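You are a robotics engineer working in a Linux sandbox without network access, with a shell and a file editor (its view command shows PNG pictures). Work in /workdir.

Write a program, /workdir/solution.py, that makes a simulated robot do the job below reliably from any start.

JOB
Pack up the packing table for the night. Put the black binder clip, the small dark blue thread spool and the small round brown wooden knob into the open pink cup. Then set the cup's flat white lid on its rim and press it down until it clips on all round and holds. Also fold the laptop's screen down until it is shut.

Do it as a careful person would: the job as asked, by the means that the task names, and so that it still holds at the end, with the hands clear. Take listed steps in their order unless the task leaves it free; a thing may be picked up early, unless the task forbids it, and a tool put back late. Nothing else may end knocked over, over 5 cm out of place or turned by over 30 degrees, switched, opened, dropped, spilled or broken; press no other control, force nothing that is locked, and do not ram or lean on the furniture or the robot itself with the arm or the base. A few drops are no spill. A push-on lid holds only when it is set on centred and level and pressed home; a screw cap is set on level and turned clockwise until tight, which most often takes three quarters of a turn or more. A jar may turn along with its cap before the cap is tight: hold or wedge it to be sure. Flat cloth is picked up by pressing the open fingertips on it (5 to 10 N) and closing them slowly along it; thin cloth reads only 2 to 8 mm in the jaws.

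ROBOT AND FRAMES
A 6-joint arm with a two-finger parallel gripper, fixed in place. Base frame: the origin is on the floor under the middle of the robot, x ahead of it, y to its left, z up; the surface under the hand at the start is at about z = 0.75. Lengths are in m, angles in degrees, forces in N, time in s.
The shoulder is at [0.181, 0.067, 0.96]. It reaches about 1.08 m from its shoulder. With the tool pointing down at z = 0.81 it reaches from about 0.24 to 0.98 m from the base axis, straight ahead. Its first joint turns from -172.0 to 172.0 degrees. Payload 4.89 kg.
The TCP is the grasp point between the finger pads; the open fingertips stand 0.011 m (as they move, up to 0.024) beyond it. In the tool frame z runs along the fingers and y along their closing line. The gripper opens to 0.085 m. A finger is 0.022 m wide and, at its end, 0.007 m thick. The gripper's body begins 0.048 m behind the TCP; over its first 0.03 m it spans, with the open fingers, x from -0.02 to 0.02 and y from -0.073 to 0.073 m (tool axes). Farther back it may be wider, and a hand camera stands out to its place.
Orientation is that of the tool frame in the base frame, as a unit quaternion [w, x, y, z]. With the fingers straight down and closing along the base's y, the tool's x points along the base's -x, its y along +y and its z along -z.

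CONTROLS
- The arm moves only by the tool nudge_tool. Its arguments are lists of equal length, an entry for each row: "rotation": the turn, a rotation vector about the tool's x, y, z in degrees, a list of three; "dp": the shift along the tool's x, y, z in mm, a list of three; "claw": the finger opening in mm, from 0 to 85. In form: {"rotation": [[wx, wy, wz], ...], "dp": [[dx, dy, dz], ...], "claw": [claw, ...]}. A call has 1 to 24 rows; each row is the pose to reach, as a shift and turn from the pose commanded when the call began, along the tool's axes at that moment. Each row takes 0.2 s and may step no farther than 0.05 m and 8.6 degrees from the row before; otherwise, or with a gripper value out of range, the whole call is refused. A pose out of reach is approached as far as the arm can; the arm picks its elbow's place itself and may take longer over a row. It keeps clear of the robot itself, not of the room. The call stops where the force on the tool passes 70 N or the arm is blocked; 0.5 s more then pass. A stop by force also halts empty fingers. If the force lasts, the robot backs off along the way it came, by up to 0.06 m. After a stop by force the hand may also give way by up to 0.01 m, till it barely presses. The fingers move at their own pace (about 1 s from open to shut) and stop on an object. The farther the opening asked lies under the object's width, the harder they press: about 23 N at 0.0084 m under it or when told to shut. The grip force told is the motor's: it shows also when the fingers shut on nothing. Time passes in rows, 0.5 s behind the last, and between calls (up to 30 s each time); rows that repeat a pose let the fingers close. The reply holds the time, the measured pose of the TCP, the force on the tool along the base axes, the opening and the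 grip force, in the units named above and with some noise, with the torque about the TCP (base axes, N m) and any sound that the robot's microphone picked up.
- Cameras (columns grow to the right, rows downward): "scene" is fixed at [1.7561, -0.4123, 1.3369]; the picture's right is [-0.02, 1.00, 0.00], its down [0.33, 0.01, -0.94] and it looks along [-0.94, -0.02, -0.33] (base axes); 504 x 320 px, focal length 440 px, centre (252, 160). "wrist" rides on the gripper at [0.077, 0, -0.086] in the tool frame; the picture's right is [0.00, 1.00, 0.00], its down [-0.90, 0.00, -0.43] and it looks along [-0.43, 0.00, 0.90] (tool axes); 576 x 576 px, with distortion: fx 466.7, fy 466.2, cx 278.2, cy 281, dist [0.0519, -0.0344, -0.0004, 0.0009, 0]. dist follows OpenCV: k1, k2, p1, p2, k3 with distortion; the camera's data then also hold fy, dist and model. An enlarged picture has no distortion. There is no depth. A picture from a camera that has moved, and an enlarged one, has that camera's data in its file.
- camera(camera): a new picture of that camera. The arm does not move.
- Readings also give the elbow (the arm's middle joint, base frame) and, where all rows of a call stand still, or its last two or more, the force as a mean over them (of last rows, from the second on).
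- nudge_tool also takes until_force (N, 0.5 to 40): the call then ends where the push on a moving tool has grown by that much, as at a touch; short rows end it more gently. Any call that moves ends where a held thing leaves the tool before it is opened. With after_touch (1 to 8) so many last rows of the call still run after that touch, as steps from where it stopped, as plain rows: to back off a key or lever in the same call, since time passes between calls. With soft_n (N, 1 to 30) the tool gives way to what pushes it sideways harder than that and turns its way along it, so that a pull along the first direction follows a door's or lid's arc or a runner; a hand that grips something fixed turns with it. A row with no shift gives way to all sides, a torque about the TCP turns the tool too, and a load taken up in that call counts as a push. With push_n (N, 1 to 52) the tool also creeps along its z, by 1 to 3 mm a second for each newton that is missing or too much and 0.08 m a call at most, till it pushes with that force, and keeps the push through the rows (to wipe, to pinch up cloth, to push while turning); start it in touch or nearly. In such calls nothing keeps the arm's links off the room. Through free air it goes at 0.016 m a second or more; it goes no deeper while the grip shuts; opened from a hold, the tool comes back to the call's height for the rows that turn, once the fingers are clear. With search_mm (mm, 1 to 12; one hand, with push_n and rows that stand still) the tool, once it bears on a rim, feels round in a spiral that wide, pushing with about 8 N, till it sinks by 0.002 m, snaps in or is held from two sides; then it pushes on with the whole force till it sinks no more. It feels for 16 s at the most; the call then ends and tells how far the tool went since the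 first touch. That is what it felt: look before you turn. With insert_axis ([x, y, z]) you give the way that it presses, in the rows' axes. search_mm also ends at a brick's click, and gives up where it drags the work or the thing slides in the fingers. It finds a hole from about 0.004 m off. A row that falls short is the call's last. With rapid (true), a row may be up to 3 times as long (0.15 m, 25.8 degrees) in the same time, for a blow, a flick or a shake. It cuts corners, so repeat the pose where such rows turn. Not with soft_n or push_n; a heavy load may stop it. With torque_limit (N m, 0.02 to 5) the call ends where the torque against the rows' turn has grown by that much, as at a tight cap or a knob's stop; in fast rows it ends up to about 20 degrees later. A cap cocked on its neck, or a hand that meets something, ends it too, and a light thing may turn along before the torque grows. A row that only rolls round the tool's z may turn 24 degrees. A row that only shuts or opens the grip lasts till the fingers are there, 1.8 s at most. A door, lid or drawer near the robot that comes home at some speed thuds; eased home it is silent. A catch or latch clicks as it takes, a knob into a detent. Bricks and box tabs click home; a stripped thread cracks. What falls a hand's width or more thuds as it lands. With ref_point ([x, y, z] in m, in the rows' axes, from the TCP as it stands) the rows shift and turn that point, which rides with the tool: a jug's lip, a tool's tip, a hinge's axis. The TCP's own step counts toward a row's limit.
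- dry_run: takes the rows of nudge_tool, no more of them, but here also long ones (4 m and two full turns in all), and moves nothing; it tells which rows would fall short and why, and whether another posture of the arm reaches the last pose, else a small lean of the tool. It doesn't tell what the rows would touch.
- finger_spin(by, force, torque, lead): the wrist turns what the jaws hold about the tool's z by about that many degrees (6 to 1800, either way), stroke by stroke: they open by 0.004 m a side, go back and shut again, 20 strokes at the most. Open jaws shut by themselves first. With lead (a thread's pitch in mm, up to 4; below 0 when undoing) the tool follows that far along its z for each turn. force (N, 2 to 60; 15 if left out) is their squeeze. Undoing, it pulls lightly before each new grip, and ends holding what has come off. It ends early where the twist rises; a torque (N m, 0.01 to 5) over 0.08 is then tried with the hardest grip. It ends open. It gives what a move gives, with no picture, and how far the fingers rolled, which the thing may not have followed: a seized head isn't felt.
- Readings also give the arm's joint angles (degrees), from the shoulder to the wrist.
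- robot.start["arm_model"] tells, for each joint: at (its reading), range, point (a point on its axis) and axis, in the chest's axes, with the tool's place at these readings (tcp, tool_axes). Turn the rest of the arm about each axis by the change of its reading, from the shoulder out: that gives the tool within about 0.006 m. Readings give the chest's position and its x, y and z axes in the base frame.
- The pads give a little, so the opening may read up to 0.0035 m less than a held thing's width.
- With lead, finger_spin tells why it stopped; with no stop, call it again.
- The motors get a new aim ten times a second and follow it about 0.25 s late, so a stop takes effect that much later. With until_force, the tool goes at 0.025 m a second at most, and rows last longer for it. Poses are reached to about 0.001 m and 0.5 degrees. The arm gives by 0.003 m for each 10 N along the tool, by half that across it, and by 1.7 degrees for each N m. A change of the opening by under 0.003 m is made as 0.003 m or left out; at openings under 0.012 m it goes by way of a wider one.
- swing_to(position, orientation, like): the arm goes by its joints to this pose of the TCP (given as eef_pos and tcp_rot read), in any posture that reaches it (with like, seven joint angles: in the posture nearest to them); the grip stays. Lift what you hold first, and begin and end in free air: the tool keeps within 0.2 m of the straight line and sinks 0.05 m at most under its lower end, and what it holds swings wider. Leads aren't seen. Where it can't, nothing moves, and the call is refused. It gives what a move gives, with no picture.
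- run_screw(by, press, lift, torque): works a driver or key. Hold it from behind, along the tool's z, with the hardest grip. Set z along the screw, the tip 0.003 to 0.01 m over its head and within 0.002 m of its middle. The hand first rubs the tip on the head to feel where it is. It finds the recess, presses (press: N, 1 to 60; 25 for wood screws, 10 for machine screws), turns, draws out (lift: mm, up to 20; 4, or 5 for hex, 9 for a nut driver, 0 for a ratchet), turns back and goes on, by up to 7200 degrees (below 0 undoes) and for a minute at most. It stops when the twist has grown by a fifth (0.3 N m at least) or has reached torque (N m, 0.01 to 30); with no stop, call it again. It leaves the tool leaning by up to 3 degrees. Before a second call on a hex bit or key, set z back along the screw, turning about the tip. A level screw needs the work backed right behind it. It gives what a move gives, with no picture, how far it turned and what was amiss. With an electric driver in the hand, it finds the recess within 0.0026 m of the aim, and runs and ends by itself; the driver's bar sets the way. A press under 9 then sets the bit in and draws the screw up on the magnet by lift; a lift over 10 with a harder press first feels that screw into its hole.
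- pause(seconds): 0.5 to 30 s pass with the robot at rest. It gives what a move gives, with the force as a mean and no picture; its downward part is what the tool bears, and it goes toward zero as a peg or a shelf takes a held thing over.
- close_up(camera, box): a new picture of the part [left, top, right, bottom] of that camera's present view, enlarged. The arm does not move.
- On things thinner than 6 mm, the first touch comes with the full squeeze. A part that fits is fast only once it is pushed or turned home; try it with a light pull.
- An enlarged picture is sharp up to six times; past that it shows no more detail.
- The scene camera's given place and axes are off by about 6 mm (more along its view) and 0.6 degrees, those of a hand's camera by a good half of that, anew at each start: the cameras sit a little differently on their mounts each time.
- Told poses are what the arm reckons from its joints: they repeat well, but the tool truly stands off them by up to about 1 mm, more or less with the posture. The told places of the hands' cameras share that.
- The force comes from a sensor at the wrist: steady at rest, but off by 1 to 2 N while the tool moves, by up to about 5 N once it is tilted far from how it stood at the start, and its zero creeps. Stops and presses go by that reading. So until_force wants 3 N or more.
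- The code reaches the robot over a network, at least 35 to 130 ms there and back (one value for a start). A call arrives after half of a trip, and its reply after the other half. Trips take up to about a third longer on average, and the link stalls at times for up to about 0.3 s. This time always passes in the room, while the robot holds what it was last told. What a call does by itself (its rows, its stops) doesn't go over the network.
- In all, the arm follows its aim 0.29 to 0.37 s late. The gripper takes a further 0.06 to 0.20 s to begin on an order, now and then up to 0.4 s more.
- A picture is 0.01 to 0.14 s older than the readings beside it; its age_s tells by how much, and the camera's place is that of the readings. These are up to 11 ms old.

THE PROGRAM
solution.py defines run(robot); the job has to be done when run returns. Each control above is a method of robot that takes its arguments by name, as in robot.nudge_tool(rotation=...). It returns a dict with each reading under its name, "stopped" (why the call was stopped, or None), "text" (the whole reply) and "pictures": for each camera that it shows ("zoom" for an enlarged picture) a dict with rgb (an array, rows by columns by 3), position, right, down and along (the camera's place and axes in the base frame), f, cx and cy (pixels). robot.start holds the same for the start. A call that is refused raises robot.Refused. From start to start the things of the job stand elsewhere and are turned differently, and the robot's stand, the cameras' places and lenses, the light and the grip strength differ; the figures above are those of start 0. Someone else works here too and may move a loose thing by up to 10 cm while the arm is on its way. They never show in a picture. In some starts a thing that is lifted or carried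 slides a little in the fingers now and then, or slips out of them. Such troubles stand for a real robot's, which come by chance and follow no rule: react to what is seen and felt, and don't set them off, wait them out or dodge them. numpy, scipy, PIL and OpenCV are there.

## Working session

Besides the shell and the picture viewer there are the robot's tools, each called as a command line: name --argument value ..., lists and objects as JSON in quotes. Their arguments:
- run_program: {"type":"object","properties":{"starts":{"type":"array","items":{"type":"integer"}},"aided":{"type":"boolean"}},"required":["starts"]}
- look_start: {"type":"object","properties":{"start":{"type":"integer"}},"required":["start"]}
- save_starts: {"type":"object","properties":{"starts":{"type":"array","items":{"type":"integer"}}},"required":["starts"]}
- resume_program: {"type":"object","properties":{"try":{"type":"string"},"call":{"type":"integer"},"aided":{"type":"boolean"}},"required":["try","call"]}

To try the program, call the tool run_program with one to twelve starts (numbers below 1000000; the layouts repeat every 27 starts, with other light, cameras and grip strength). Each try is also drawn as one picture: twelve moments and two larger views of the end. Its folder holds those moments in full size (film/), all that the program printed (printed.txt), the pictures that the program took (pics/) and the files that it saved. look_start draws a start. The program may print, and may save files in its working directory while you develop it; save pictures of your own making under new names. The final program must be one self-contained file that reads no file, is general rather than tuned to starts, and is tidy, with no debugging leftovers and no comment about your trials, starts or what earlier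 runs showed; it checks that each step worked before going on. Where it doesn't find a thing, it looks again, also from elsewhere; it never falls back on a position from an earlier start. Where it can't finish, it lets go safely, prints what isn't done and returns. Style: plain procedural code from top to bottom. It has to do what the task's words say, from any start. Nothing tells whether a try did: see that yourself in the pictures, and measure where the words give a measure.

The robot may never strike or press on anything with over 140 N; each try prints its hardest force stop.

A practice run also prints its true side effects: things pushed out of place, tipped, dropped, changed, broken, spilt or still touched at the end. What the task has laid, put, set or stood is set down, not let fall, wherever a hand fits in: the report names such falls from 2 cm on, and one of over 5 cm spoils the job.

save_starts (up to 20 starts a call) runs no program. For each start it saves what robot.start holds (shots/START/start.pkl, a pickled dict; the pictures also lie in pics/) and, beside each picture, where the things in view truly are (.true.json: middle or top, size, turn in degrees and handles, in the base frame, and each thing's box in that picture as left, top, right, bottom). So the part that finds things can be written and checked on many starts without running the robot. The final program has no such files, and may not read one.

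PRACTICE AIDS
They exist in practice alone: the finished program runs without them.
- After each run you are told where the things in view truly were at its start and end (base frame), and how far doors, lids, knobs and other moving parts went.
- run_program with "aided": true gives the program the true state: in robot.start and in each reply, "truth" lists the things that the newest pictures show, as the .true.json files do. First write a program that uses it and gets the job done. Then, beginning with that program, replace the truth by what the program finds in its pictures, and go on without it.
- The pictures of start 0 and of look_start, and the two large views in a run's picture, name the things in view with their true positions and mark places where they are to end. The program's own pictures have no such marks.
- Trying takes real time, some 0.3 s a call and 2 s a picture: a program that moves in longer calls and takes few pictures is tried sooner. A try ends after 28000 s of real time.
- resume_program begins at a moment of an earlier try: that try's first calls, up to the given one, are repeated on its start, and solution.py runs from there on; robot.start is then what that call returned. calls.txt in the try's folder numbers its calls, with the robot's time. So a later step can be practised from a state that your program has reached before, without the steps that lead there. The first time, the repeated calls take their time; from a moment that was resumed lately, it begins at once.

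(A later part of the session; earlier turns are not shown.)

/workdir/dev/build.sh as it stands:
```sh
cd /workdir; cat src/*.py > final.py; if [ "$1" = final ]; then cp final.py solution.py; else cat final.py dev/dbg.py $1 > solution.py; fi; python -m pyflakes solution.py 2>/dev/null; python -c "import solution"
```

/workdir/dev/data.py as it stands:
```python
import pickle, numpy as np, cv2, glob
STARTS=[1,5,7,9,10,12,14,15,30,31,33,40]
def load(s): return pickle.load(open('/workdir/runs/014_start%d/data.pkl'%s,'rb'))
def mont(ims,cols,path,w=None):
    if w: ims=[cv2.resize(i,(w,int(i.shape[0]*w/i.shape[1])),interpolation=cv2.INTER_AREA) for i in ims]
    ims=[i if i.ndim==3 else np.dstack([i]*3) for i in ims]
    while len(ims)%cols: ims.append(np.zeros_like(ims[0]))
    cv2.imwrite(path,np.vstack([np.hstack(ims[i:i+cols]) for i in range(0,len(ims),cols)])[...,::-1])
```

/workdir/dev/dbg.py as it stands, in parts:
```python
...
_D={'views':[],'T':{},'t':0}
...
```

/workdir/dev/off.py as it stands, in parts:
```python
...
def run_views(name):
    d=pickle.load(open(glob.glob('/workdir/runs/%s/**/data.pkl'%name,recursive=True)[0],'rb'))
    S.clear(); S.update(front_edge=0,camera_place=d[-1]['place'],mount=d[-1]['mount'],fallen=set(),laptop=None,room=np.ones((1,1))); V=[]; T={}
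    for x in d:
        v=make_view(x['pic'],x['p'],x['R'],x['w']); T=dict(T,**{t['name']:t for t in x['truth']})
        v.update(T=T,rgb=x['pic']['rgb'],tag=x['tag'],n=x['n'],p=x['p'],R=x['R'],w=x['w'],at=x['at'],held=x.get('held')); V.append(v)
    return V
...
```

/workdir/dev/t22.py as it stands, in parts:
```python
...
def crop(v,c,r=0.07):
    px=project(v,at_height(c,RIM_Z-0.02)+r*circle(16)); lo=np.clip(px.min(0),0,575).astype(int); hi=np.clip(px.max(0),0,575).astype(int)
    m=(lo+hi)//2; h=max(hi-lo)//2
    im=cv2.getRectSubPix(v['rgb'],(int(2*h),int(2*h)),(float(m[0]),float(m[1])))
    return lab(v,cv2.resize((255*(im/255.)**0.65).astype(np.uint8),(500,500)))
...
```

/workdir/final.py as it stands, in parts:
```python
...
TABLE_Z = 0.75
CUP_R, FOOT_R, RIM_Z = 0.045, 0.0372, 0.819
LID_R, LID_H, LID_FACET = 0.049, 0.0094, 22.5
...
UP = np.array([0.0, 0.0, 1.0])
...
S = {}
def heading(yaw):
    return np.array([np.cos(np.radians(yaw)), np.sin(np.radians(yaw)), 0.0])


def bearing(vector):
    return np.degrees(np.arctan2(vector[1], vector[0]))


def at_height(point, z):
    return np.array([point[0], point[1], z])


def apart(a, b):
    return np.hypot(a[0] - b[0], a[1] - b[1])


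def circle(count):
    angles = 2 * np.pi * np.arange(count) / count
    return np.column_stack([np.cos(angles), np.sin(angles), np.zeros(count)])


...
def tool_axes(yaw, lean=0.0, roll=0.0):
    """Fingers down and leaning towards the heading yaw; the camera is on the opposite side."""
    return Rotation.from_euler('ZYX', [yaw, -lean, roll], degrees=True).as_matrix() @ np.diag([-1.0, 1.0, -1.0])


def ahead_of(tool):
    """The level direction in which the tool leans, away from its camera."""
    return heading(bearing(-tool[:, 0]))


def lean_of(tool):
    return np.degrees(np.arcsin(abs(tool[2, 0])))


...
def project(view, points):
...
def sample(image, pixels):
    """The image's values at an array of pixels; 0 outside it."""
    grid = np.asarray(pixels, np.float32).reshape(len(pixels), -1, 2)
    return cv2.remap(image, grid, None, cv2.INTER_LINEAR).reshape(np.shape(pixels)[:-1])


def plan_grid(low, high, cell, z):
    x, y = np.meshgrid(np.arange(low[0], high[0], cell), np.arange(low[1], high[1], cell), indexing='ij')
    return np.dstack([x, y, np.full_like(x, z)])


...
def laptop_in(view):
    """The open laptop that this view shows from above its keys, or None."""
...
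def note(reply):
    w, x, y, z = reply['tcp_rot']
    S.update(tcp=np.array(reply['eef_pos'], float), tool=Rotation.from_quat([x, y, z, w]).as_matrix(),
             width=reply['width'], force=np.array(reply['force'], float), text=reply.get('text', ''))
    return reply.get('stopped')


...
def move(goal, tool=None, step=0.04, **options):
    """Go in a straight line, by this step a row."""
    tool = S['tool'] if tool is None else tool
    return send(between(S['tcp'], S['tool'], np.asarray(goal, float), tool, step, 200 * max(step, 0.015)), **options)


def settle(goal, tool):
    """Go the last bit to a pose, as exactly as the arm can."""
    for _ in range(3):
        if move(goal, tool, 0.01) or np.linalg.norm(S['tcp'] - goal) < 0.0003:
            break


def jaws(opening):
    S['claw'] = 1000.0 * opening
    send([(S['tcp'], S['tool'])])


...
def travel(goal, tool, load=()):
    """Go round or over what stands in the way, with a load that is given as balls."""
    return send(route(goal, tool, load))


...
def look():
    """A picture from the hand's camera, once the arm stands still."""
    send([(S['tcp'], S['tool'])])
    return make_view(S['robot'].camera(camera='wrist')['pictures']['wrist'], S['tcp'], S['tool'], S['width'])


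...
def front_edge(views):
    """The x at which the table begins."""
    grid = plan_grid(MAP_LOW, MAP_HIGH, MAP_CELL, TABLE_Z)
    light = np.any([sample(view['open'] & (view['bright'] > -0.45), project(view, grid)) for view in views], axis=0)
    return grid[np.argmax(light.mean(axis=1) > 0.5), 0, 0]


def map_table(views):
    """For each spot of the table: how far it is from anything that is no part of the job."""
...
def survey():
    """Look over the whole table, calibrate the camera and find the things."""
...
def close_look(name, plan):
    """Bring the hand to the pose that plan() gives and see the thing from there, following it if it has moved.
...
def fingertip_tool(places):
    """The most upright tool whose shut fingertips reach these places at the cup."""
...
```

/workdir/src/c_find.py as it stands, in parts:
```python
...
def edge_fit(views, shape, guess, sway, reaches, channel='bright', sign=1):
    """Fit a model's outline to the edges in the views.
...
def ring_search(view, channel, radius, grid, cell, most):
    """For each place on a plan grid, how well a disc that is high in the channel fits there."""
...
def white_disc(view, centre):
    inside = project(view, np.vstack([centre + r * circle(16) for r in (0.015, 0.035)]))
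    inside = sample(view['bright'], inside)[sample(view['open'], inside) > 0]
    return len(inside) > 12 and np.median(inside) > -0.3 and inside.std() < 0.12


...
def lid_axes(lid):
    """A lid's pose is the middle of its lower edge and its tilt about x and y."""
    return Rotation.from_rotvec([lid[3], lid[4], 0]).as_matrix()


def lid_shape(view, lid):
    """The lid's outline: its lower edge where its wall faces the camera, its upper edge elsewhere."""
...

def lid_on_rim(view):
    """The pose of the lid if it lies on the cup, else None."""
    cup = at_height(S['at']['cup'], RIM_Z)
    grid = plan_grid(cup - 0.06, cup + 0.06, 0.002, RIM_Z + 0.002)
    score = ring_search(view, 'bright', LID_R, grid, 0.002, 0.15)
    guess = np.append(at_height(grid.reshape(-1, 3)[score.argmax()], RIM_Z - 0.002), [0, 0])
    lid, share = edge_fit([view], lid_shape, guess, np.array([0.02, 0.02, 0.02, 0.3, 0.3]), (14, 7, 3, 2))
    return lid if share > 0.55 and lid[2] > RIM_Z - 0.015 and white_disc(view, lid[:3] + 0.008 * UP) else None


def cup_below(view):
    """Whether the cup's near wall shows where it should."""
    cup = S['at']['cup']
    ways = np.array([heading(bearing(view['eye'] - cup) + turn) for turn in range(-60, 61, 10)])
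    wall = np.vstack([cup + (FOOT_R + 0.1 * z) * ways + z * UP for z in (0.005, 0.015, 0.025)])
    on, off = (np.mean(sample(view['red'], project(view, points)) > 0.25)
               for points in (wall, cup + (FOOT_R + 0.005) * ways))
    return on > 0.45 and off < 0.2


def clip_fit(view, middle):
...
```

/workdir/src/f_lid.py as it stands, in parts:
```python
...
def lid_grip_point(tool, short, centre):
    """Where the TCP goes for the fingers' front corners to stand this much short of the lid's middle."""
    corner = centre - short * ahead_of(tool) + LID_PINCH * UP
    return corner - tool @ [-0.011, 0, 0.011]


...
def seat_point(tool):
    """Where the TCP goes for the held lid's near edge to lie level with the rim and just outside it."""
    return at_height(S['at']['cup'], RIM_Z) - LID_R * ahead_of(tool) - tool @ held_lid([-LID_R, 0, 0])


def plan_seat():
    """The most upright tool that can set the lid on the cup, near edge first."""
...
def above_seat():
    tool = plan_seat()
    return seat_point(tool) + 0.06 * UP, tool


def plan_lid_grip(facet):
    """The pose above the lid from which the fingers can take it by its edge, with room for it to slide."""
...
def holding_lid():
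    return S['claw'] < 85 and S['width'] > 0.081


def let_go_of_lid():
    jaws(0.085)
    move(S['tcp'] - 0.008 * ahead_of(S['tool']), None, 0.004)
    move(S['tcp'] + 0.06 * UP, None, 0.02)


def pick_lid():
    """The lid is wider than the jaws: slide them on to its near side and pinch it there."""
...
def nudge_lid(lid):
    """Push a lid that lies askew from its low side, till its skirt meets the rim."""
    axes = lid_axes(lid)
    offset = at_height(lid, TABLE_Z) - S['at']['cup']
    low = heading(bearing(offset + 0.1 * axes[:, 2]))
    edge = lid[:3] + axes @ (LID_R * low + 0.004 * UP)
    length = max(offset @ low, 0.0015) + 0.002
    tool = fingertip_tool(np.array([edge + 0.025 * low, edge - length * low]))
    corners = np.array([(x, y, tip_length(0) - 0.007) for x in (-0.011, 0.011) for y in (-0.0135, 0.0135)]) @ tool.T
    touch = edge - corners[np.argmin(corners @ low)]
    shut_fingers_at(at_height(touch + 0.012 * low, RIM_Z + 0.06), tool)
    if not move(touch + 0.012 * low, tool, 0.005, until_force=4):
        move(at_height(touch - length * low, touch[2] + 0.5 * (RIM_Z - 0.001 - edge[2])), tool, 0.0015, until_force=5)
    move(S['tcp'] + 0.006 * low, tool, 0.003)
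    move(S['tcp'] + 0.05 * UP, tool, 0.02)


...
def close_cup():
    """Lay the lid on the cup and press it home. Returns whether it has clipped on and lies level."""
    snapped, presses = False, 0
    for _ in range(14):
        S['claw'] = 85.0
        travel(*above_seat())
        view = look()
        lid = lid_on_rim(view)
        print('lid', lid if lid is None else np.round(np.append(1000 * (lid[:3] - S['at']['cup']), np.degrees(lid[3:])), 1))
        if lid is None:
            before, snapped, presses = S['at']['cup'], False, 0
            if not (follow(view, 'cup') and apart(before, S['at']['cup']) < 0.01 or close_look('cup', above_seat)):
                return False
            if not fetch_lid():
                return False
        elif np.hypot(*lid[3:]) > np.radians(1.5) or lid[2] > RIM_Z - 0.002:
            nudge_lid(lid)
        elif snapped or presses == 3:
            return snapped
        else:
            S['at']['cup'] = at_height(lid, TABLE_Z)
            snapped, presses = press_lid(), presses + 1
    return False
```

resume_program --try "024_start33" --call 107 --aided true

```text
start 33: the program ran to its end; ended at 202 s after 15 calls; force stops 0; side effects: snack cup/cap is still touched; picture: runs/027_start33/film.png
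truly, at the start (base frame, m): binder clip middle [0.342, 0.047, 0.758], turned -93.0 degrees; dessert cup middle [0.521, -0.749, 0.785], turned 19.0 degrees; thread spool middle [0.503, -0.094, 0.765], turned -170.0 degrees; drawer knob middle [0.405, -0.74, 0.762], turned 149.0 degrees; laptop lid middle [0.557, -0.387, 0.853], turned to 128.0 degrees (shut 0.0, open 135.0); snap press lever middle [0.801, 0.17, 1.1], turned to -0.0 degrees (shut 0.0, open 55.0); swing tag middle [0.65, 0.034, 0.75], turned -92.0 degrees; snap press ram middle [0.83, 0.17, 0.888], slid to -0.0 (shut 0.0, open 0.06); swing tag middle [0.65, -0.028, 0.75], turned -91.0 degrees; snap stud middle [0.663, 0.143, 0.755], turned 180.0 degrees; swing tag middle [0.65, -0.09, 0.75], turned -85.0 degrees; tag punch lever middle [0.879, -0.02, 0.886], turned to -0.0 degrees (shut 0.0, open 48.0); snap stud middle [0.697, 0.143, 0.755], turned 180.0 degrees; snap stud middle [0.663, 0.177, 0.755], turned 180.0 degrees; stud dish middle [0.68, 0.16, 0.756], turned 180.0 degrees; snap stud middle [0.697, 0.177, 0.755], turned 180.0 degrees
truly, at the end (base frame, m): dessert cup middle [0.525, -0.751, 0.785], turned 20.0 degrees; laptop lid middle [0.557, -0.387, 0.853], turned to 128.0 degrees (shut 0.0, open 135.0); lid middle [0.503, -0.746, 0.823], turned -171.0 degrees; crumpled tissue middle [0.672, -0.685, 0.77], turned -160.0 degrees; snack wrapper middle [0.69, -0.802, 0.775], turned -180.0 degrees; bag of keys middle [0.4, -0.951, 0.79], turned 180.0 degrees; paper tray middle [0.63, -0.94, 0.787], turned -180.0 degrees; bits tray middle [0.4, -0.95, 0.775], turned -180.0 degrees; order pad middle [0.612, -0.985, 0.831], turned -180.0 degrees; order pad middle [0.642, -0.972,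 0.806], turned -180.0 degrees; order pad middle [0.646, -0.999, 0.849], turned -180.0 degrees; order pad middle [0.62, -1.012, 0.864], turned -180.0 degrees; paper cup middle [0.86, -0.68, 0.798], turned -180.0 degrees; laptop middle [0.73, -0.35, 0.757], turned 102.0 degrees
truly, parts that move: laptop lid turns from 0 (shut) to 135 (open) degrees: 128 at the start, 128 to 128 on the way, 128 at the end; snap press lever turns from 0 (shut) to 55 (open) degrees: -0 at the start, -0 to -0 on the way, -0 at the end; snap press ram slides from 0 (shut) to 60 (open) mm: -0 at the start, -0 to -0 on the way, -0 at the end; tag punch lever turns from 0 (shut) to 48 (open) degrees: -0 at the start, -0 to -0 on the way, -0 at the end
start ahead -5 side -2 z 73 | in hand 38 -4 -8 tilt 7 yaw 178.0 cup [ 0.521 -0.75 ] w 0.0844 F [0.  0.  2.1] z 0.8305
time: 191.3
eef_pos: [0.5002, -0.713, 0.8305]
tcp_rot: [0.09, 0.483, 0.87, -0.051]
force: [0.0, 0.0, 2.1]
ft_torque: [0.04, 0.09, -0.06]
width: 0.0844
finger_force: 23.9
joint angles: [-68.1, 51.1, 0.0, 66.3, 129.1, 88.1, -9.8]
elbow: [0.1901, -0.3039, 1.227]
joints allow a turn about the tool's z of: [180.0, -160.0]
chest position: [0.0002, -0.0001, 0.96]
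chest axes: [[1.0, 0.0, 0.0], [0.0, 1.0, 0.0], [0.0, 0.0, 1.0]]
stopped in row 11: the force on the tool changed by as much as was asked; the commanded pose now lies on the row's line, as far along as the tool got
slide ahead -14 side -7 z 81 | in hand 29 -8 0 tilt 24 yaw -174.0 cup [ 0.523 -0.751] w 0.0781 F [ 0.3 -0.9  0.9] z 0.8305
slide ahead -14 side -7 z 81 | in hand 29 -8 0 tilt 24 yaw -174.0 cup [ 0.523 -0.751] w 0.0781 F [ 0.6 -1.2  0.9] z 0.8305
slide ahead -13 side -6 z 79 | in hand 28 -7 -2 tilt 20 yaw -173.0 cup [ 0.523 -0.751] w 0.0781 F [ 0.1 -0.5  0.7] z 0.8312
slide ahead -13 side -6 z 79 | in hand 28 -7 -2 tilt 20 yaw -173.0 cup [ 0.523 -0.751] w 0.0781 F [ 0.4 -0.3  0.3] z 0.8313
slide ahead -13 side -7 z 84 | in hand 27 -8 3 tilt 27 yaw -174.0 cup [ 0.523 -0.751] w 0.0781 F [-0.5 -0.6  1.1] z 0.8307
slide ahead -16 side -18 z 97 | in hand 23 -18 17 tilt 55 yaw -176.0 cup [ 0.525 -0.751] w 0.0781 F [-0.9 -0.5  0.4] z 0.8297
open ahead -16 side -16 z 73 | in hand 23 -15 -7 tilt 13 yaw -171.0 cup [ 0.525 -0.751] w 0.0851 F [ 0.  -0.1 -0.4] z 0.8298
t 201.3 cpu 0 calls 7 pics 0
```

```bash
cd /workdir && cat dev/x_lid.py; echo ------; cat dev/x_lap.py | head -30; echo -----; cat dev/t28.py; cat dev/t25.py; cat dev/t22.py | head -20; ls runs
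```

```text
def _lid():
    r=S['robot']._r.camera(camera='wrist'); L=[t for t in r['truth'] if t['name']=='lid']
    return L[0] if L else None
_note=note
def note(r):
    S['ff']=r['finger_force']; return _note(r)
def _trial(lean,twist,dz,yaw0=-56):
    L=_lid(); c=at_height(L['centre'],TABLE_Z)
    if apart(c,_D['home'])>0.03: dz,twist,lean=0,0,8
    yaw=yaw0+((L['yaw']+11.25-yaw0+11.25)%22.5-11.25)+twist
    tool=tool_axes(yaw,lean); c=c+dz*UP
    start=lid_grip_point(tool,0.03,c)
    S['claw']=85.0
    move(start+0.01*UP,tool,0.03); settle(start,tool)
    move(lid_grip_point(tool,0.019,c),tool,0.002)
    jaws(0.077); w=S['width']; ff=S['ff']; ok=got=ff>10 and w>0.0835
    if ok:
        q=lid_grip_point(tool,0.024,_D['home']+dz*UP); p=S['tcp']
        send([(p+0.01*UP,tool),(p+0.02*UP,tool),(p+0.04*UP,tool),(q+0.06*UP,tool)]+[(q+0.06*UP+0.02*k*heading(100),tool) for k in (1,2,3,3,3,3,3,2,1,0)]+[(q+z*UP,tool) for z in (0.04,0.02,0.01,0.003)]); ok=S['ff']>10
    w2=S['width']
    jaws(0.085); move(S['tcp']-0.02*ahead_of(tool)+0.05*UP,None,0.02)
    _D['views'].append(dict(ok=ok,got=got,lean=lean,tw=twist,dz=dz,w=w,w2=w2,ff=ff))
def _run(robot):
    S.clear()
    S.update(robot=robot, claw=85.0, mount=np.zeros(8), at={}, fallen=set(), laptop=None, room=np.ones((1, 1)), handles_ahead=1)
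    note(robot.start)
    move(np.array([0.38,-0.66,1.1]),tool_axes(-56,8))
    _D['home']=at_height(_lid()['centre'],TABLE_Z)
    rng=np.random.default_rng(0)
    opts=list(product((6,12),(-5,0,5,11),(-0.0012,0,0.0007,0.0014)))
    for k in rng.permutation(len(opts)): _trial(*opts[k])
    for a in (6,12): print(a,[(dz,''.join('%d'%(d['ok']*1+d['got']*1) for tw in (-5,0,5,11) for d in _D['views'] if (d['lean'],d['dz'],d['tw'])==(a,dz,tw))) for dz in (-0.0012,0,0.0007,0.0014)])
------
def _truth():
    r=S['robot']._r.camera(camera='scene'); L=[t for t in r['truth'] if t['name']=='laptop lid'][0]
    o=np.array(L['pivot']); _D.setdefault('o',o)
    return '%.1f %s %.2f'%(L['now'],np.round(1000*(o-_D['o'])).astype(int).tolist(),L['axis'][0])
_send=send
def send(poses,**k):
    r=_send(poses,**k)
    if _D.get('tag')=='swing_screen' and S['claw']==0 and len(poses)>1: print('   F',np.round(S['force']).astype(int).tolist(),S['width'],end=';')
    return r
_wrap('swing_screen',lambda a,r: print('swung',S['laptop'][3],_truth()))
_wrap('push_screen',lambda a,r: print('pushed',r,_truth()))
def _run(robot):
    S.clear()
    S.update(robot=robot, claw=85.0, mount=np.zeros(8), at={}, fallen=set(), laptop=None, room=np.ones((1, 1)), handles_ahead=1)
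    note(robot.start)
    S['camera_place'] = S['tool'].T @ (np.array(robot.start['pictures']['wrist']['position']) - S['tcp'])
    survey(); print(S['laptop'],_truth())
    print(shut_laptop())
-----
from off import *
from t22 import crop
ims=[]
for spec in sys.argv[1:]:
    run,lo,hi=spec.split(':')
    V=run_views(run)
    for v in V:
        if int(lo)<=v['n']<=int(hi) and apart(v['p'],v['at'].get('cup',(9,9)))<0.08 and v['tag']!='seat_lid':
            S['at']=dict(v['at']); c=np.array(v['T']['dessert cup']['centre']); c[2]=0.75
            lid=lid_on_rim(v) if v['tag']=='close_cup' else None
            if lid is not None:
                v['rgb']=v['rgb'].copy()
                for p in project(v,lid_shape(v,lid)[0])[::3]: cv2.circle(v['rgb'],tuple(int(x) for x in p),1,(0,200,0),-1)
            ims.append(crop(v,c,0.075))
            print(run,v['n'],v['tag'],[(n,np.round(1000*(np.array(v['T'][NAMES[n]]['centre'])-c)).astype(int).tolist(),v['T'][NAMES[n]].get('tilt')) for n in (('lid',) if lid is not None else ('clip','spool','knob')) if NAMES[n] in v['T']],'' if lid is None else (np.round(1000*(lid[:3]-c),1),np.round(np.degrees(lid[3:]),1)))
mont(ims,5,'/tmp/m.png',320)
from off import *
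V=run_views(sys.argv[1])
for v in V:
    if v['tag'] in('close_look','seat_lid','close_cup','search') and 'lid' in v['T'] and v['n']>int(sys.argv[2]):
        t=v['T']['lid']; a=v['at'].get('lid'); r=lid_in(v)
        print(v['n'],v['tag'],t['centre'],t['yaw'],t['tilt'],'est',r and np.round(1000*(r[0][1]-t['centre'])[:2],1), 'yaw %.1f'%bearing(-v['R'][:,0]))
from off import *
ims=[]
def crop(v,c,r=0.07):
    px=project(v,at_height(c,RIM_Z-0.02)+r*circle(16)); lo=np.clip(px.min(0),0,575).astype(int); hi=np.clip(px.max(0),0,575).astype(int)
    m=(lo+hi)//2; h=max(hi-lo)//2
    im=cv2.getRectSubPix(v['rgb'],(int(2*h),int(2*h)),(float(m[0]),float(m[1])))
    return lab(v,cv2.resize((255*(im/255.)**0.65).astype(np.uint8),(500,500)))
if __name__=='__main__':
  for run,lo,hi in (('020_start4',44,125),('020_start29',30,75),('020_start35',94,108)):
    V=run_views(run)
    for v in V:
        if lo<=v['n']<=hi and apart(v['p'],v['at'].get('cup',(9,9)))<0.06:
            ims.append(crop(v,v['at']['cup']))
            print(run,v['n'],v['tag'],[(n,np.round(1000*(np.array(v['T'][NAMES[n]]['centre'])-v['at']['cup'])).tolist()) for n in ('clip','spool','knob','cup')])
  mont(ims,5,'/tmp/m.png',320)
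002_start5
003_start5
004_start5
005_start0
006_start4
007_start0
007_start4
008_start10
009_start0
009_start13
009_start2
009_start3
009_start6
009_start8
010_start0
010_start2
010_start3
010_start8
011_start0
011_start13
011_start3
011_start6
011_start8
012_start0
013_start0
013_start13
013_start4
014_start1
014_start10
014_start12
014_start14
014_start15
014_start30
014_start31
014_start33
014_start40
014_start5
014_start7
014_start9
015_start1
015_start12
015_start6
016_start0
016_start1
016_start12
016_start4
017_start1
018_start0
018_start1
018_start28
019_start1
019_start13
019_start39
020_start1
020_start12
020_start29
020_start32
020_start35
020_start4
021_start1
021_start30
022_start1
023_start1
023_start31
024_start12
024_start29
024_start33
024_start35
024_start36
024_start4
025_start33
026_start33
027_start33
```

```bash
cd /workdir && sed -n '/lid None/,$p' runs/024_start12/printed.txt; cd dev; python t28.py 024_start12:95:200 024_start33:100:150; python - <<'EOF'
from off import *
V=run_views('024_start12')
print(V[-3]['T']['lid']); print(V[-3]['T']['dessert cup'])
for v in V:
    if v['tag']=='close_cup': print(v['n'],v['T']['lid']['centre'],v['T']['lid']['tilt'],v['T']['dessert cup']['centre'],v['at']['cup'])
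EOF
```

```text
lid None
  134 pick_lid True [-79, 8, 0] w 0.0852
sunk 0.0040
lid [ 0.2  2.3 68.8 -2.8 -0.6]
  155 nudge_lid None [-69, 4, 0] w 0.0
lid [ 0.2  2.2 68.8 -2.7 -0.6]
  164 nudge_lid None [-69, 4, 1] w 0.0
lid [ 0.1  2.4 69.2 -2.7 -0.6]
  173 nudge_lid None [-69, 4, 0] w 0.0
lid [ 0.3  0.7 67.1  0.3 -0.1]
  182 nudge_lid None [-70, 8, 0] w 0.0
lid [ 0.5  0.8 66.9  0.2 -0.1]
  ! 193 press_lid  ['heard: snap'] [0.3995, -0.8967, 0.8482] w 0.0
pressed -0.0062 13
  194 press_lid True [-69, 12, 0] w 0.0
lid [-0.2  0.2 65.9  0.3 -0. ]
  215 swing_screen True [-78, 0, -11] w 0.0448
The table is packed up.
t 384.0 cpu 19 calls 222 pics 32
024_start12 99 carry_to_cup [('clip', [-3, 7, 12], 0), ('spool', [-2, 5, 29], 19), ('knob', [1, 0, 111], 8)] 
024_start12 120 close_look [('clip', [-3, 6, 12], 0), ('spool', [-4, 7, 28], 15), ('knob', [-9, 23, 51], 15)] 
024_start12 123 close_cup [('clip', [-3, 6, 12], 0), ('spool', [-4, 7, 28], 15), ('knob', [-9, 23, 51], 15)] 
024_start12 149 close_cup [('lid', [-1, 1, 72], 3)] (array([ 0.1,  2. , 68.8]), array([-2.8, -0.6]))
024_start12 158 close_cup [('lid', [-1, 1, 72], 3)] (array([ 0.1,  1.8, 68.8]), array([-2.7, -0.6]))
024_start12 167 close_cup [('lid', [-1, 1, 72], 3)] (array([ 0. ,  2.1, 69.2]), array([-2.7, -0.6]))
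024_start12 176 close_cup [('lid', [0, 0, 69], 0)] (array([ 0.3,  0.4, 67.1]), array([ 0.3, -0.1]))
024_start12 185 close_cup [('lid', [0, 0, 69], 0)] (array([ 0.5,  0.5, 66.9]), array([ 0.2, -0.1]))
024_start12 197 close_cup [('lid', [0, 0, 68], 0)] (array([ 0.3,  0.6, 65.9]), array([ 0.3, -0. ]))
024_start33 114 close_cup [('lid', [-20, 6, 72], 9)] (array([-13.2,  -2.5,  60.5]), array([-0.7, -3. ]))
024_start33 123 close_cup [('lid', [-3, 3, 72], 6)] (array([ 3.9, -6.5, 60.6]), array([-0.5,  0.4]))
024_start33 141 close_cup [('lid', [0, 0, 68], 0)] (array([-0.3,  0.4, 62.5]), array([-0.1,  0.3]))
{'name': 'lid', 'centre': [0.397, -0.892, 0.819], 'size': [0.098, 0.098, 0.01], 'yaw': -170.0, 'tilt': 0, 'foot_top_z': [0.815, 0.824]}
{'name': 'dessert cup', 'centre': [0.397, -0.892, 0.785], 'size': [0.09, 0.09, 0.069], 'yaw': -147.0, 'tilt': 0, 'foot_top_z': [0.75, 0.819]}
123 [0.37, -0.73, 0.755] 0 [0.396, -0.89, 0.785] [ 0.4  -0.89  0.75]
149 [0.396, -0.891, 0.822] 3 [0.397, -0.892, 0.785] [ 0.4  -0.89  0.75]
158 [0.396, -0.891, 0.822] 3 [0.397, -0.892, 0.785] [ 0.4  -0.89  0.75]
167 [0.396, -0.891, 0.822] 3 [0.397, -0.892, 0.785] [ 0.4  -0.89  0.75]
176 [0.397, -0.892, 0.819] 0 [0.397, -0.892, 0.785] [ 0.4  -0.89  0.75]
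185 [0.397, -0.892, 0.819] 0 [0.397, -0.892, 0.785] [ 0.4  -0.89  0.75]
197 [0.397, -0.892, 0.818] 0 [0.397, -0.892, 0.785] [ 0.4  -0.89  0.75]
```

View /tmp/m.png

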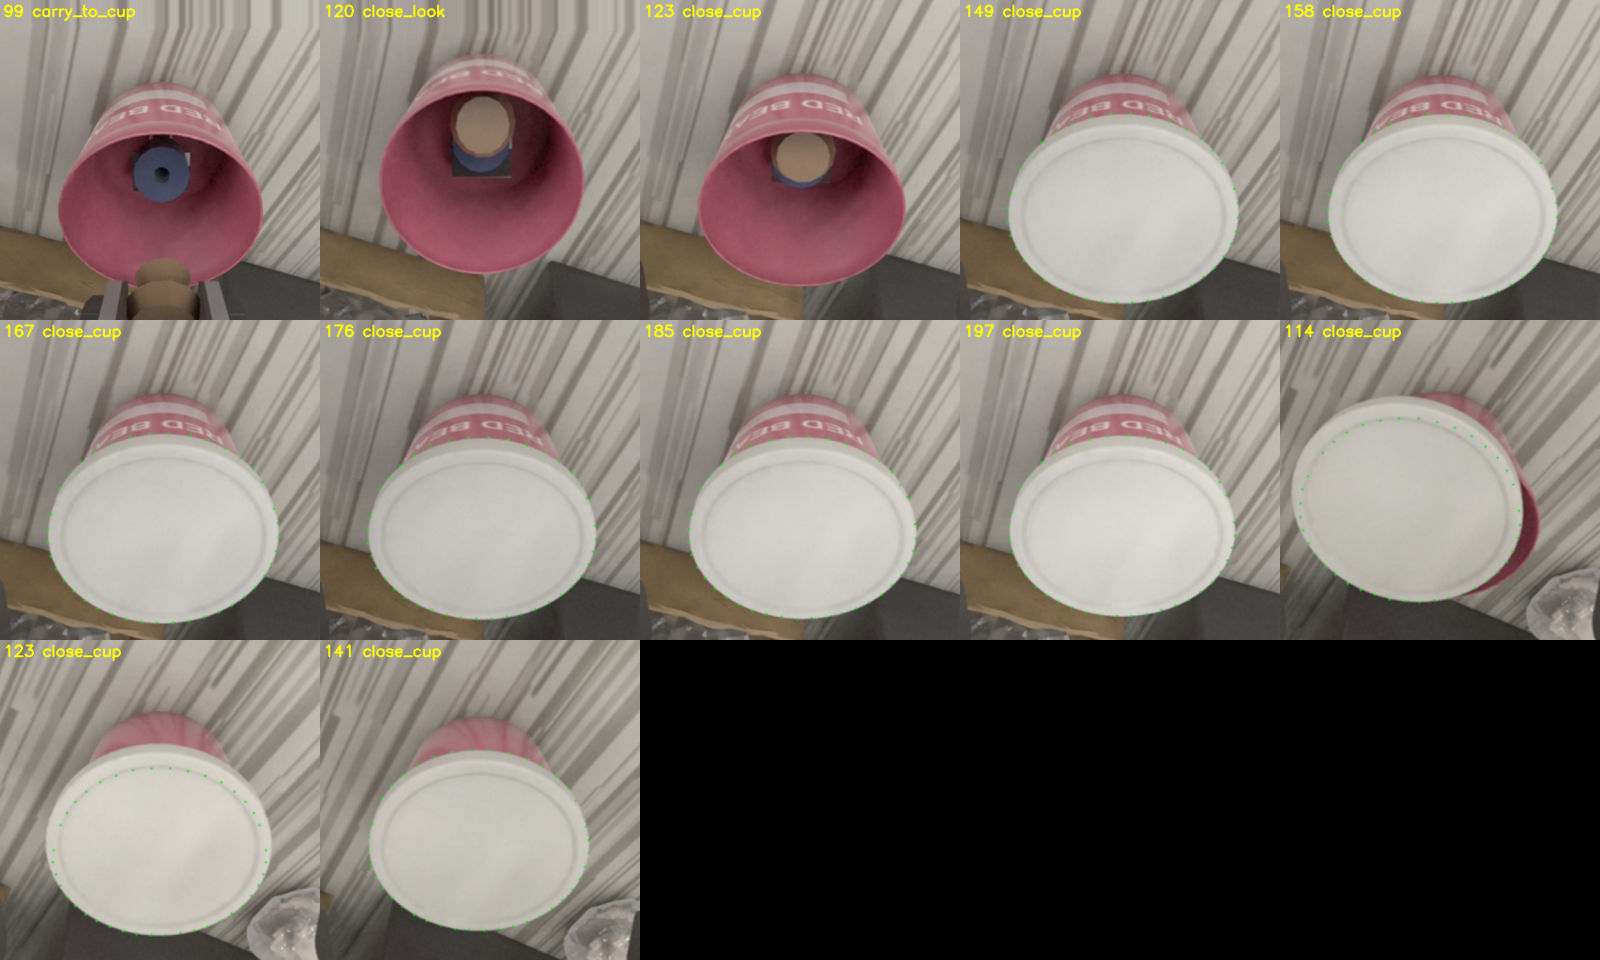

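```bash
cd /workdir && python - <<'EOF'
s=open('src/c_find.py').read()
old=s[s.index('def lid_on_rim(view):'):s.index('def cup_below(view):')]
new='''def lid_on_rim(view):
    """The pose of the lid if it lies on the cup, else None."""
    view = dict(view, bright=cv2.morphologyEx(view['bright'], cv2.MORPH_CLOSE, np.ones((7, 7))))
    cup = at_height(S['at']['cup'], RIM_Z)
    grid = plan_grid(cup - 0.06, cup + 0.06, 0.002, RIM_Z + 0.002)
    middle = grid.reshape(-1, 3)[ring_search(view, 'bright', LID_R, grid, 0.002, 0.15).argmax()]

    def contrast(lid):
        points, outside = lid_shape(view, lid)
        inner, outer = (sample(view['bright'], project(view, points + k * (outside - points))) for k in (-0.6, 0.6))
        return np.clip(inner - outer, -0.4, 0.4).mean()

    fits = [edge_fit([view], lid_shape, np.append(middle + shift, [0, 0]),
                     np.array([0.02, 0.02, 0.02, 0.3, 0.3]), (14, 7, 3, 2))
            for shift in [-0.004 * UP, 0.004 * UP, *(0.005 * circle(4))]]
    lid, share = max(fits, key=lambda fit: contrast(fit[0]))
    return lid if share > 0.55 and lid[2] > RIM_Z - 0.015 and white_disc(view, lid[:3] + 0.008 * UP) else None


'''
open('src/c_find.py','w').write(s.replace(old,new))
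s=open('src/f_lid.py').read()
s=s.replace("length = max(offset @ low, 0.0015) + 0.002","length = max(offset @ low, 0.0015) + 0.005")
s=s.replace("np.radians(1.5) or lid[2] > RIM_Z - 0.002:","np.radians(1.5):")
open('src/f_lid.py','w').write(s)
EOF
cat > dev/t29.py <<'EOF'
from off import *
from t22 import crop
ims=[]; E=[]
for run in [os.path.basename(r) for a in sys.argv[1:] for r in sorted(glob.glob('/workdir/runs/'+a+'*'))]:
    try: V=run_views(run)
    except Exception as e: continue
    for v in V:
        if v['tag']!='close_cup' or 'lid' not in v['T'] or 'cup' not in v['at']: continue
        S['at']=dict(v['at']); c=np.array(v['T']['dessert cup']['centre']); c[2]=0.75; L=v['T']['lid']
        t=time.time(); lid=lid_on_rim(v); t=time.time()-t
        on=L['centre'][2]>0.81
        if lid is None:
            bad=on; msg='none'
        else:
            e=1000*(lid[:3]+0.0047*lid_axes(lid)[:,2]-L['centre']); tl=np.degrees(np.hypot(*lid[3:])); E.append([*e,tl-L['tilt']])
            bad=not on or np.hypot(*e[:2])>2.5 or abs(tl-L['tilt'])>1.5; msg='%s tilt %.1f'%(np.round(e,1),tl)
        if bad:
            print(run,v['n'],np.round(1000*(L['centre']-c)).tolist(),L['tilt'],msg,'%.2f'%t)
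            v['rgb']=v['rgb'].copy()
            if lid is not None:
                for p in project(v,lid_shape(v,lid)[0])[::3]: cv2.circle(v['rgb'],tuple(int(x) for x in p),1,(0,200,0),-1)
            ims.append(crop(v,c,0.085))
E=np.array(E); print(len(E),'mean',E.mean(0),'sd',E.std(0),'max',np.abs(E).max(0),t)
if ims: mont(ims[:15],5,'/tmp/m.png',320)
EOF
cd dev; grep -n "^import\|^from" data.py; sed -i '1s/^/import os\n/' t29.py; python t29.py 020 021 023 024
```

```text
1:import pickle, numpy as np, cv2, glob
24 mean [0.29 0.17 0.39 0.16] sd [0.53 0.52 1.32 0.26] max [1.11 1.52 2.5  0.54] 0.1856517791748047
```

```bash
cd /workdir && git status 2>/dev/null | head -3; grep -n "0.0015) + \|np.radians(1.5)" src/f_lid.py; cat > dev/x_nud.py <<'EOF'
def _state():
    L=_D['T']['lid']; c=np.array(_D['T']['dessert cup']['centre']); d=np.array(L['centre'])-at_height(c,0.75)
    return L,c,d
def _see():
    _D['tag']='close_cup'; S['claw']=85.0; travel(*above_seat()); v=look(); _D['tag']=None
    return v
def _run(robot):
    S.clear()
    S.update(robot=robot, claw=85.0, mount=np.zeros(8), at={}, fallen=set(), laptop=None, room=np.ones((1, 1)), handles_ahead=1,facet=LID_FACET/2)
    note(robot.start)
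    S['camera_place'] = S['tool'].T @ (np.array(robot.start['pictures']['wrist']['position']) - S['tcp'])
    survey()
    rng=np.random.default_rng(int(1000*S['at']['cup'][0]))
    close_look('cup',above_seat); c0=S['at']['cup']
    for size in (0.003,0.006,0.012,0.025,0.002):
        for k in range(3):
            L,c,d=_state()
            if d[2]<0.03:
                close_look('lid', lambda: plan_lid_grip(S['facet']))
                if pick_lid(): break
            else:
                yaw0=bearing(ahead_of(plan_seat())); yaw=yaw0+((L['yaw']+11.25-yaw0+11.25)%22.5-11.25)
                tool=tool_axes(yaw,max(8,lean_of(plan_seat())-4)); lid=at_height(c,0.8145)
                start=lid_grip_point(tool,0.03,lid); move(start+0.02*UP,tool,0.02); settle(start,tool)
                move(lid_grip_point(tool,0.021,lid),tool,0.002); jaws(0.077)
                if holding_lid(): move(S['tcp']+0.02*UP,tool,0.01)
                if holding_lid(): break
                let_go_of_lid(); _see()
        if not holding_lid(): print('no lid'); return
        S['at']['cup']=at_height(_state()[1],TABLE_Z)
        tool=plan_seat(); off=size*heading(rng.uniform(0,360)); seat=seat_point(tool)+off
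        S['at'].pop('lid',None)
        move(at_height(S['tcp'],seat[2]+0.02),None,0.02); move(seat+0.02*UP,tool,0.02); move(seat+0.001*UP,tool,0.004)
        S['at']['lid']=S['at']['cup']; let_go_of_lid()
        out='off %.0f:'%(1000*size)
        for n in range(6):
            lid=lid_on_rim(_see()); L,c,d=_state()
            out+=' [%.0f %.0f %.0f t%d c%.0f]'%(*(1000*d),L['tilt'],1000*apart(c,c0))
            if lid is None: out+=' none'; break
            if np.hypot(*lid[3:])<np.radians(1.5): break
            nudge_lid(lid)
        print(out)
        if lid is None and d[2]>0.03: return
nudge_lid=nudge_lid.__closure__[[type(c.cell_contents).__name__=='function' and c.cell_contents.__name__=='nudge_lid' for c in nudge_lid.__closure__].index(True)].cell_contents
EOF
sh dev/build.sh dev/x_nud.py
```

```text
129:    length = max(offset @ low, 0.0015) + 0.005
187:        elif np.hypot(*lid[3:]) > np.radians(1.5):
```

run_program --starts '[12,33,1]' --aided true

```text
start 12: the program ran to its end; ended at 298 s after 193 calls; force stops 2, the hardest at 122 N; side effects: none; picture: runs/028_start12/film.png
truly, at the start (base frame, m): binder clip middle [0.411, -0.094, 0.758], turned 87.0 degrees; dessert cup middle [0.396, -0.89, 0.785], turned -148.0 degrees; thread spool middle [0.533, -0.146, 0.765], turned -115.0 degrees; drawer knob middle [0.276, -0.951, 0.762], turned -123.0 degrees; laptop lid middle [0.507, -0.487, 0.853], turned to 128.0 degrees (shut 0.0, open 135.0); snap press lever middle [0.751, 0.07, 1.1], turned to -0.0 degrees (shut 0.0, open 55.0); swing tag middle [0.6, -0.19, 0.75], turned -85.0 degrees; tag punch lever middle [0.829, -0.12, 0.886], turned to -0.0 degrees (shut 0.0, open 48.0); swing tag middle [0.6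, -0.128, 0.75], turned -91.0 degrees; swing tag middle [0.6, -0.066, 0.75], turned -92.0 degrees; snap press ram middle [0.78, 0.07, 0.888], slid to -0.0 (shut 0.0, open 0.06); snap stud middle [0.613, 0.043, 0.755], turned 180.0 degrees; snap stud middle [0.647, 0.043, 0.755], turned 180.0 degrees
truly, at the end (base frame, m): binder clip middle [0.411, -0.094, 0.758], turned 87.0 degrees; dessert cup middle [0.396, -0.896, 0.785], turned -145.0 degrees; thread spool middle [0.533, -0.146, 0.765], turned -115.0 degrees; drawer knob middle [0.276, -0.951, 0.762], turned -123.0 degrees; laptop lid middle [0.507, -0.487, 0.853], turned to 128.0 degrees (shut 0.0, open 135.0); lid middle [0.322, -0.868, 0.789], turned -142.0 degrees; bag of keys middle [0.35, -1.051, 0.79], turned 180.0 degrees; bits tray middle [0.35, -1.05, 0.775], turned 180.0 degrees; crumpled tissue middle [0.622, -0.785, 0.77], turned -160.0 degrees; snack wrapper middle [0.64, -0.903, 0.775], turned 180.0 degrees; paper tray middle [0.58, -1.04, 0.787], turned 180.0 degrees; order pad middle [0.562, -1.085, 0.831], turned 180.0 degrees; order pad middle [0.592, -1.072, 0.806], turned 180.0 degrees; order pad middle [0.57, -1.112, 0.864], turned 180.0 degrees; order pad middle [0.596, -1.099, 0.849], turned 180.0 degrees; paper cup middle [0.81, -0.78, 0.798], turned 180.0 degrees
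truly, parts that move: laptop lid turns from 0 (shut) to 135 (open) degrees: 128 at the start, 128 to 128 on the way, 128 at the end; snap press lever turns from 0 (shut) to 55 (open) degrees: -0 at the start, -0 to -0 on the way, -0 at the end; tag punch lever turns from 0 (shut) to 48 (open) degrees: -0 at the start, -0 to -0 on the way, -0 at the end; snap press ram slides from 0 (shut) to 60 (open) mm: -0 at the start, -0 to -0 on the way, -0 at the end; badge press lever turns from 0 (shut) to 55 (open) degrees: -0 at the start, -0 to -0 on the way, -0 at the end
found clip:16 spool:2 knob:1 cup:0 lid:1 True
  38 pick_lid True [-79, 8, 0] w 0.0848
off 3: [-3 3 72 t7 c0] [0 0 69 t0 c0]
off 6: [0 8 72 t7 c1] [3 -3 72 t6 c1] [0 0 69 t0 c3]
off 12: [3 -10 72 t7 c3] [8 -9 72 t8 c9] [7 -9 72 t8 c10] [7 -8 72 t8 c10] [4 -7 73 t7 c11] [0 -1 72 t4 c11]
  ! 160 None stopped in row 3: the force on the tool   [0.3687, -0.8469, 0.8522] w 0.0
  ! 161 None stopped in row 12: the force on the tool  [0.3724, -0.853, 0.8435] w 0.0
  ! 175 None stopped in row 3: the held thing left th  [0.3727, -0.8621, 0.8332] w 0.076
no lid
t 297.7 cpu 18 calls 193 pics 24

start 33: the program ran to its end; ended at 246 s after 157 calls; force stops 0; side effects: none; picture: runs/028_start33/film.png
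truly, at the start (base frame, m): binder clip middle [0.342, 0.047, 0.758], turned -93.0 degrees; dessert cup middle [0.521, -0.749, 0.785], turned 19.0 degrees; thread spool middle [0.503, -0.094, 0.765], turned -170.0 degrees; drawer knob middle [0.405, -0.74, 0.762], turned 149.0 degrees; laptop lid middle [0.557, -0.387, 0.853], turned to 128.0 degrees (shut 0.0, open 135.0); snap press lever middle [0.801, 0.17, 1.1], turned to -0.0 degrees (shut 0.0, open 55.0); swing tag middle [0.65, 0.034, 0.75], turned -92.0 degrees; snap press ram middle [0.83, 0.17, 0.888], slid to -0.0 (shut 0.0, open 0.06); swing tag middle [0.65, -0.028, 0.75], turned -91.0 degrees; snap stud middle [0.663, 0.143, 0.755], turned 180.0 degrees; swing tag middle [0.65, -0.09, 0.75], turned -85.0 degrees; tag punch lever middle [0.879, -0.02, 0.886], turned to -0.0 degrees (shut 0.0, open 48.0); snap stud middle [0.697, 0.143, 0.755], turned 180.0 degrees; snap stud middle [0.663, 0.177, 0.755], turned 180.0 degrees; stud dish middle [0.68, 0.16, 0.756], turned 180.0 degrees; snap stud middle [0.697, 0.177, 0.755], turned 180.0 degrees
truly, at the end (base frame, m): binder clip middle [0.342, 0.047, 0.758], turned -93.0 degrees; dessert cup middle [0.525, -0.754, 0.785], turned 19.0 degrees; thread spool middle [0.503, -0.094, 0.765], turned -170.0 degrees; drawer knob middle [0.405, -0.74, 0.762], turned 149.0 degrees; laptop lid middle [0.557, -0.387, 0.853], turned to 128.0 degrees (shut 0.0, open 135.0); lid middle [0.525, -0.754, 0.819], turned 179.0 degrees; crumpled tissue middle [0.672, -0.685, 0.77], turned -160.0 degrees; snack wrapper middle [0.69, -0.802, 0.775], turned -180.0 degrees; bag of keys middle [0.4, -0.951, 0.79], turned 180.0 degrees; paper tray middle [0.63, -0.94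, 0.787], turned -180.0 degrees; bits tray middle [0.4, -0.95, 0.775], turned -180.0 degrees; order pad middle [0.612, -0.985, 0.831], turned -180.0 degrees; order pad middle [0.642, -0.972, 0.806], turned -180.0 degrees; order pad middle [0.62, -1.012, 0.864], turned -180.0 degrees; order pad middle [0.646, -0.999, 0.849], turned -180.0 degrees; paper cup middle [0.86, -0.68, 0.798], turned -180.0 degrees
truly, parts that move: laptop lid turns from 0 (shut) to 135 (open) degrees: 128 at the start, 128 to 128 on the way, 128 at the end; snap press lever turns from 0 (shut) to 55 (open) degrees: -0 at the start, -0 to -0 on the way, -0 at the end; snap press ram slides from 0 (shut) to 60 (open) mm: -0 at the start, -0 to -0 on the way, -0 at the end; tag punch lever turns from 0 (shut) to 48 (open) degrees: -0 at the start, -0 to -0 on the way, -0 at the end
found spool:3 knob:1 cup:1 lid:1 True
  38 pick_lid True [-56, 8, 0] w 0.0851
off 3: [-1 3 72 t6 c1] [-2 -3 72 t6 c1] [0 0 69 t0 c2]
off 6: [-8 7 72 t7 c2] [0 0 69 t0 c2]
off 12: [6 11 72 t8 c4] [0 -1 69 t0 c3]
off 25: [-8 27 71 t10 c5] [0 0 69 t0 c5]
off 2: [0 0 69 t0 c7]
t 246.2 cpu 13 calls 157 pics 20

start 1: the program ran to its end; ended at 226 s after 140 calls; force stops 0; side effects: none; picture: runs/028_start1/film.png
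truly, at the start (base frame, m): binder clip middle [0.504, -0.077, 0.758], turned -174.0 degrees; dessert cup middle [0.532, -0.802, 0.785], turned 97.0 degrees; thread spool middle [0.476, -0.469, 0.765], turned -106.0 degrees; drawer knob middle [0.324, -0.892, 0.762], turned 29.0 degrees; laptop lid middle [0.557, -0.487, 0.853], turned to 128.0 degrees (shut 0.0, open 135.0)
truly, at the end (base frame, m): binder clip middle [0.504, -0.077, 0.758], turned -174.0 degrees; dessert cup middle [0.527, -0.806, 0.785], turned 97.0 degrees; thread spool middle [0.476, -0.469, 0.765], turned -106.0 degrees; drawer knob middle [0.324, -0.892, 0.762], turned 29.0 degrees; laptop lid middle [0.557, -0.487, 0.853], turned to 128.0 degrees (shut 0.0, open 135.0); lid middle [0.547, -0.821, 0.821], turned 176.0 degrees; crumpled tissue middle [0.672, -0.785, 0.77], turned -160.0 degrees; snack wrapper middle [0.69, -0.902, 0.775], turned -180.0 degrees; paper tray middle [0.63, -1.04, 0.787], turned -180.0 degrees; bag of keys middle [0.4, -1.051, 0.79], turned 180.0 degrees; bits tray middle [0.4, -1.05, 0.775], turned -180.0 degrees; order pad middle [0.612, -1.085, 0.831], turned -180.0 degrees; order pad middle [0.642, -1.072, 0.806], turned -180.0 degrees; order pad middle [0.646, -1.099, 0.849], turned -180.0 degrees; order pad middle [0.62, -1.112, 0.864], turned -180.0 degrees; paper cup middle [0.86, -0.78, 0.798], turned -180.0 degrees
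truly, parts that move: laptop lid turns from 0 (shut) to 135 (open) degrees: 128 at the start, 128 to 128 on the way, 128 at the end; snap press lever turns from 0 (shut) to 55 (open) degrees: -0 at the start, -0 to -0 on the way, -0 at the end
found clip:13 spool:1 knob:1 cup:1 lid:1 True
  38 pick_lid True [-56, 8, 0] w 0.0852
off 3: [2 3 72 t6 c1] [0 0 69 t0 c2]
off 6: [4 5 72 t7 c2] [-1 0 69 t0 c3]
off 12: [13 2 72 t8 c4] [10 0 72 t8 c5] [4 0 72 t6 c6] [0 0 69 t0 c7]
off 25: [20 -15 71 t10 c7] none
t 226.3 cpu 14 calls 140 pics 19
```

```bash
cd /workdir/dev && python t29.py 028; cat > t30.py <<'EOF'
from off import *
def restore(run):
    V=run_views(run); S['front_edge']=front_edge(V[:8]); S['laptop']=laptop_in(V[2]); S['at']=dict(V[8]['at']); map_table(V[:8]); return V
if __name__=='__main__':
  for run in sys.argv[1:]:
    V=restore(run)
    for v in V:
        if v['tag']!='close_cup': continue
        S['at']=dict(v['at']); lid=lid_on_rim(v)
        if lid is None or np.hypot(*lid[3:])<0.026: continue
        axes = lid_axes(lid); offset = at_height(lid, TABLE_Z) - S['at']['cup']
        low = heading(bearing(offset + 0.1 * axes[:, 2])); edge = lid[:3] + axes @ (LID_R * low + 0.004 * UP)
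        length = max(offset @ low, 0.0015) + 0.005
        tool = fingertip_tool(np.array([edge + 0.025 * low, edge - length * low]))
        c=np.array(v['T']['dessert cup']['centre']); d=v['T']['lid']['centre']-c
        print(run,v['n'],'true',np.round(1000*d[:2]),'%.0f'%bearing(d),'est',np.round(1000*offset[:2]),'low %.0f'%bearing(low),'len %.0f'%(1000*length),'edge z %.4f'%edge[2],'yaw %.0f lean %.0f'%(bearing(-tool[:,0]),lean_of(tool)))
EOF
python t30.py 028_start12 028_start1 028_start33
```

```text
028_start1 140 [20.0, -15.0, 71.0] 10 none 0.22
028_start12 168 [-13.0, 20.0, 74.0] 180 [ 1.1 -3.1  0.3] tilt 2.5 0.23
028_start12 181 [-28.0, 11.0, 74.0] 180 [0.8 0.3 1.4] tilt 0.6 0.24
31 mean [  0.4   -0.14   0.01 -11.51] sd [ 0.47  0.62  0.82 43.84] max [  1.09   3.11   1.64 179.4 ] 0.1881697177886963
028_start12 47 true [-3.  3.] 135 est [-2.  3.] low 133 len 9 edge z 0.8161 yaw -69 lean 4
028_start12 72 true [0. 8.] 90 est [2. 6.] low 84 len 11 edge z 0.8155 yaw -69 lean 4
028_start12 81 true [ 3. -3.] -45 est [ 4. -4.] low -38 len 10 edge z 0.8164 yaw -69 lean 28
028_start12 106 true [  3. -10.] -73 est [  3. -10.] low -73 len 16 edge z 0.8155 yaw -69 lean 32
028_start12 115 true [ 8. -9.] -48 est [ 7. -2.] low -39 len 11 edge z 0.8151 yaw -69 lean 28
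028_start12 124 true [ 7. -9.] -52 est [ 6. -2.] low -43 len 10 edge z 0.8152 yaw -69 lean 28
028_start12 133 true [ 7. -8.] -49 est [4. 0.] low -38 len 8 edge z 0.8153 yaw -69 lean 28
028_start12 142 true [ 4. -7.] -60 est [2. 1.] low -54 len 7 edge z 0.8153 yaw -69 lean 28
028_start12 151 true [ 0. -1.] -90 est [-2.  8.] low 80 len 12 edge z 0.8245 yaw -69 lean 4
028_start12 168 true [-13.  20.] 123 est [-16.  14.] low 147 len 26 edge z 0.8252 yaw -69 lean 4
028_start1 47 true [2. 3.] 56 est [2. 2.] low 49 len 8 edge z 0.8171 yaw -15 lean 8
028_start1 72 true [4. 5.] 51 est [4. 4.] low 50 len 11 edge z 0.8163 yaw -15 lean 8
028_start1 97 true [13.  2.] 9 est [12.  1.] low 6 len 17 edge z 0.8158 yaw -45 lean 16
028_start1 106 true [10.  0.] 0 est [ 8. -2.] low -7 len 13 edge z 0.8160 yaw -45 lean 20
028_start1 115 true [4. 0.] 0 est [ 1. -1.] low 2 len 7 edge z 0.8168 yaw -60 lean 16
028_start33 47 true [-1.  3.] 108 est [-1.  3.] low 106 len 8 edge z 0.8147 yaw -58 lean 0
028_start33 56 true [-2. -3.] -124 est [-1. -3.] low -118 len 8 edge z 0.8149 yaw -58 lean 8
028_start33 81 true [-8.  7.] 139 est [-6.  4.] low 141 len 12 edge z 0.8137 yaw -58 lean 0
028_start33 106 true [ 6. 11.] 61 est [7. 9.] low 55 len 16 edge z 0.8137 yaw -58 lean 0
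028_start33 131 true [-8. 27.] 107 est [-7. 24.] low 106 len 30 edge z 0.8102 yaw -58 lean 0
```

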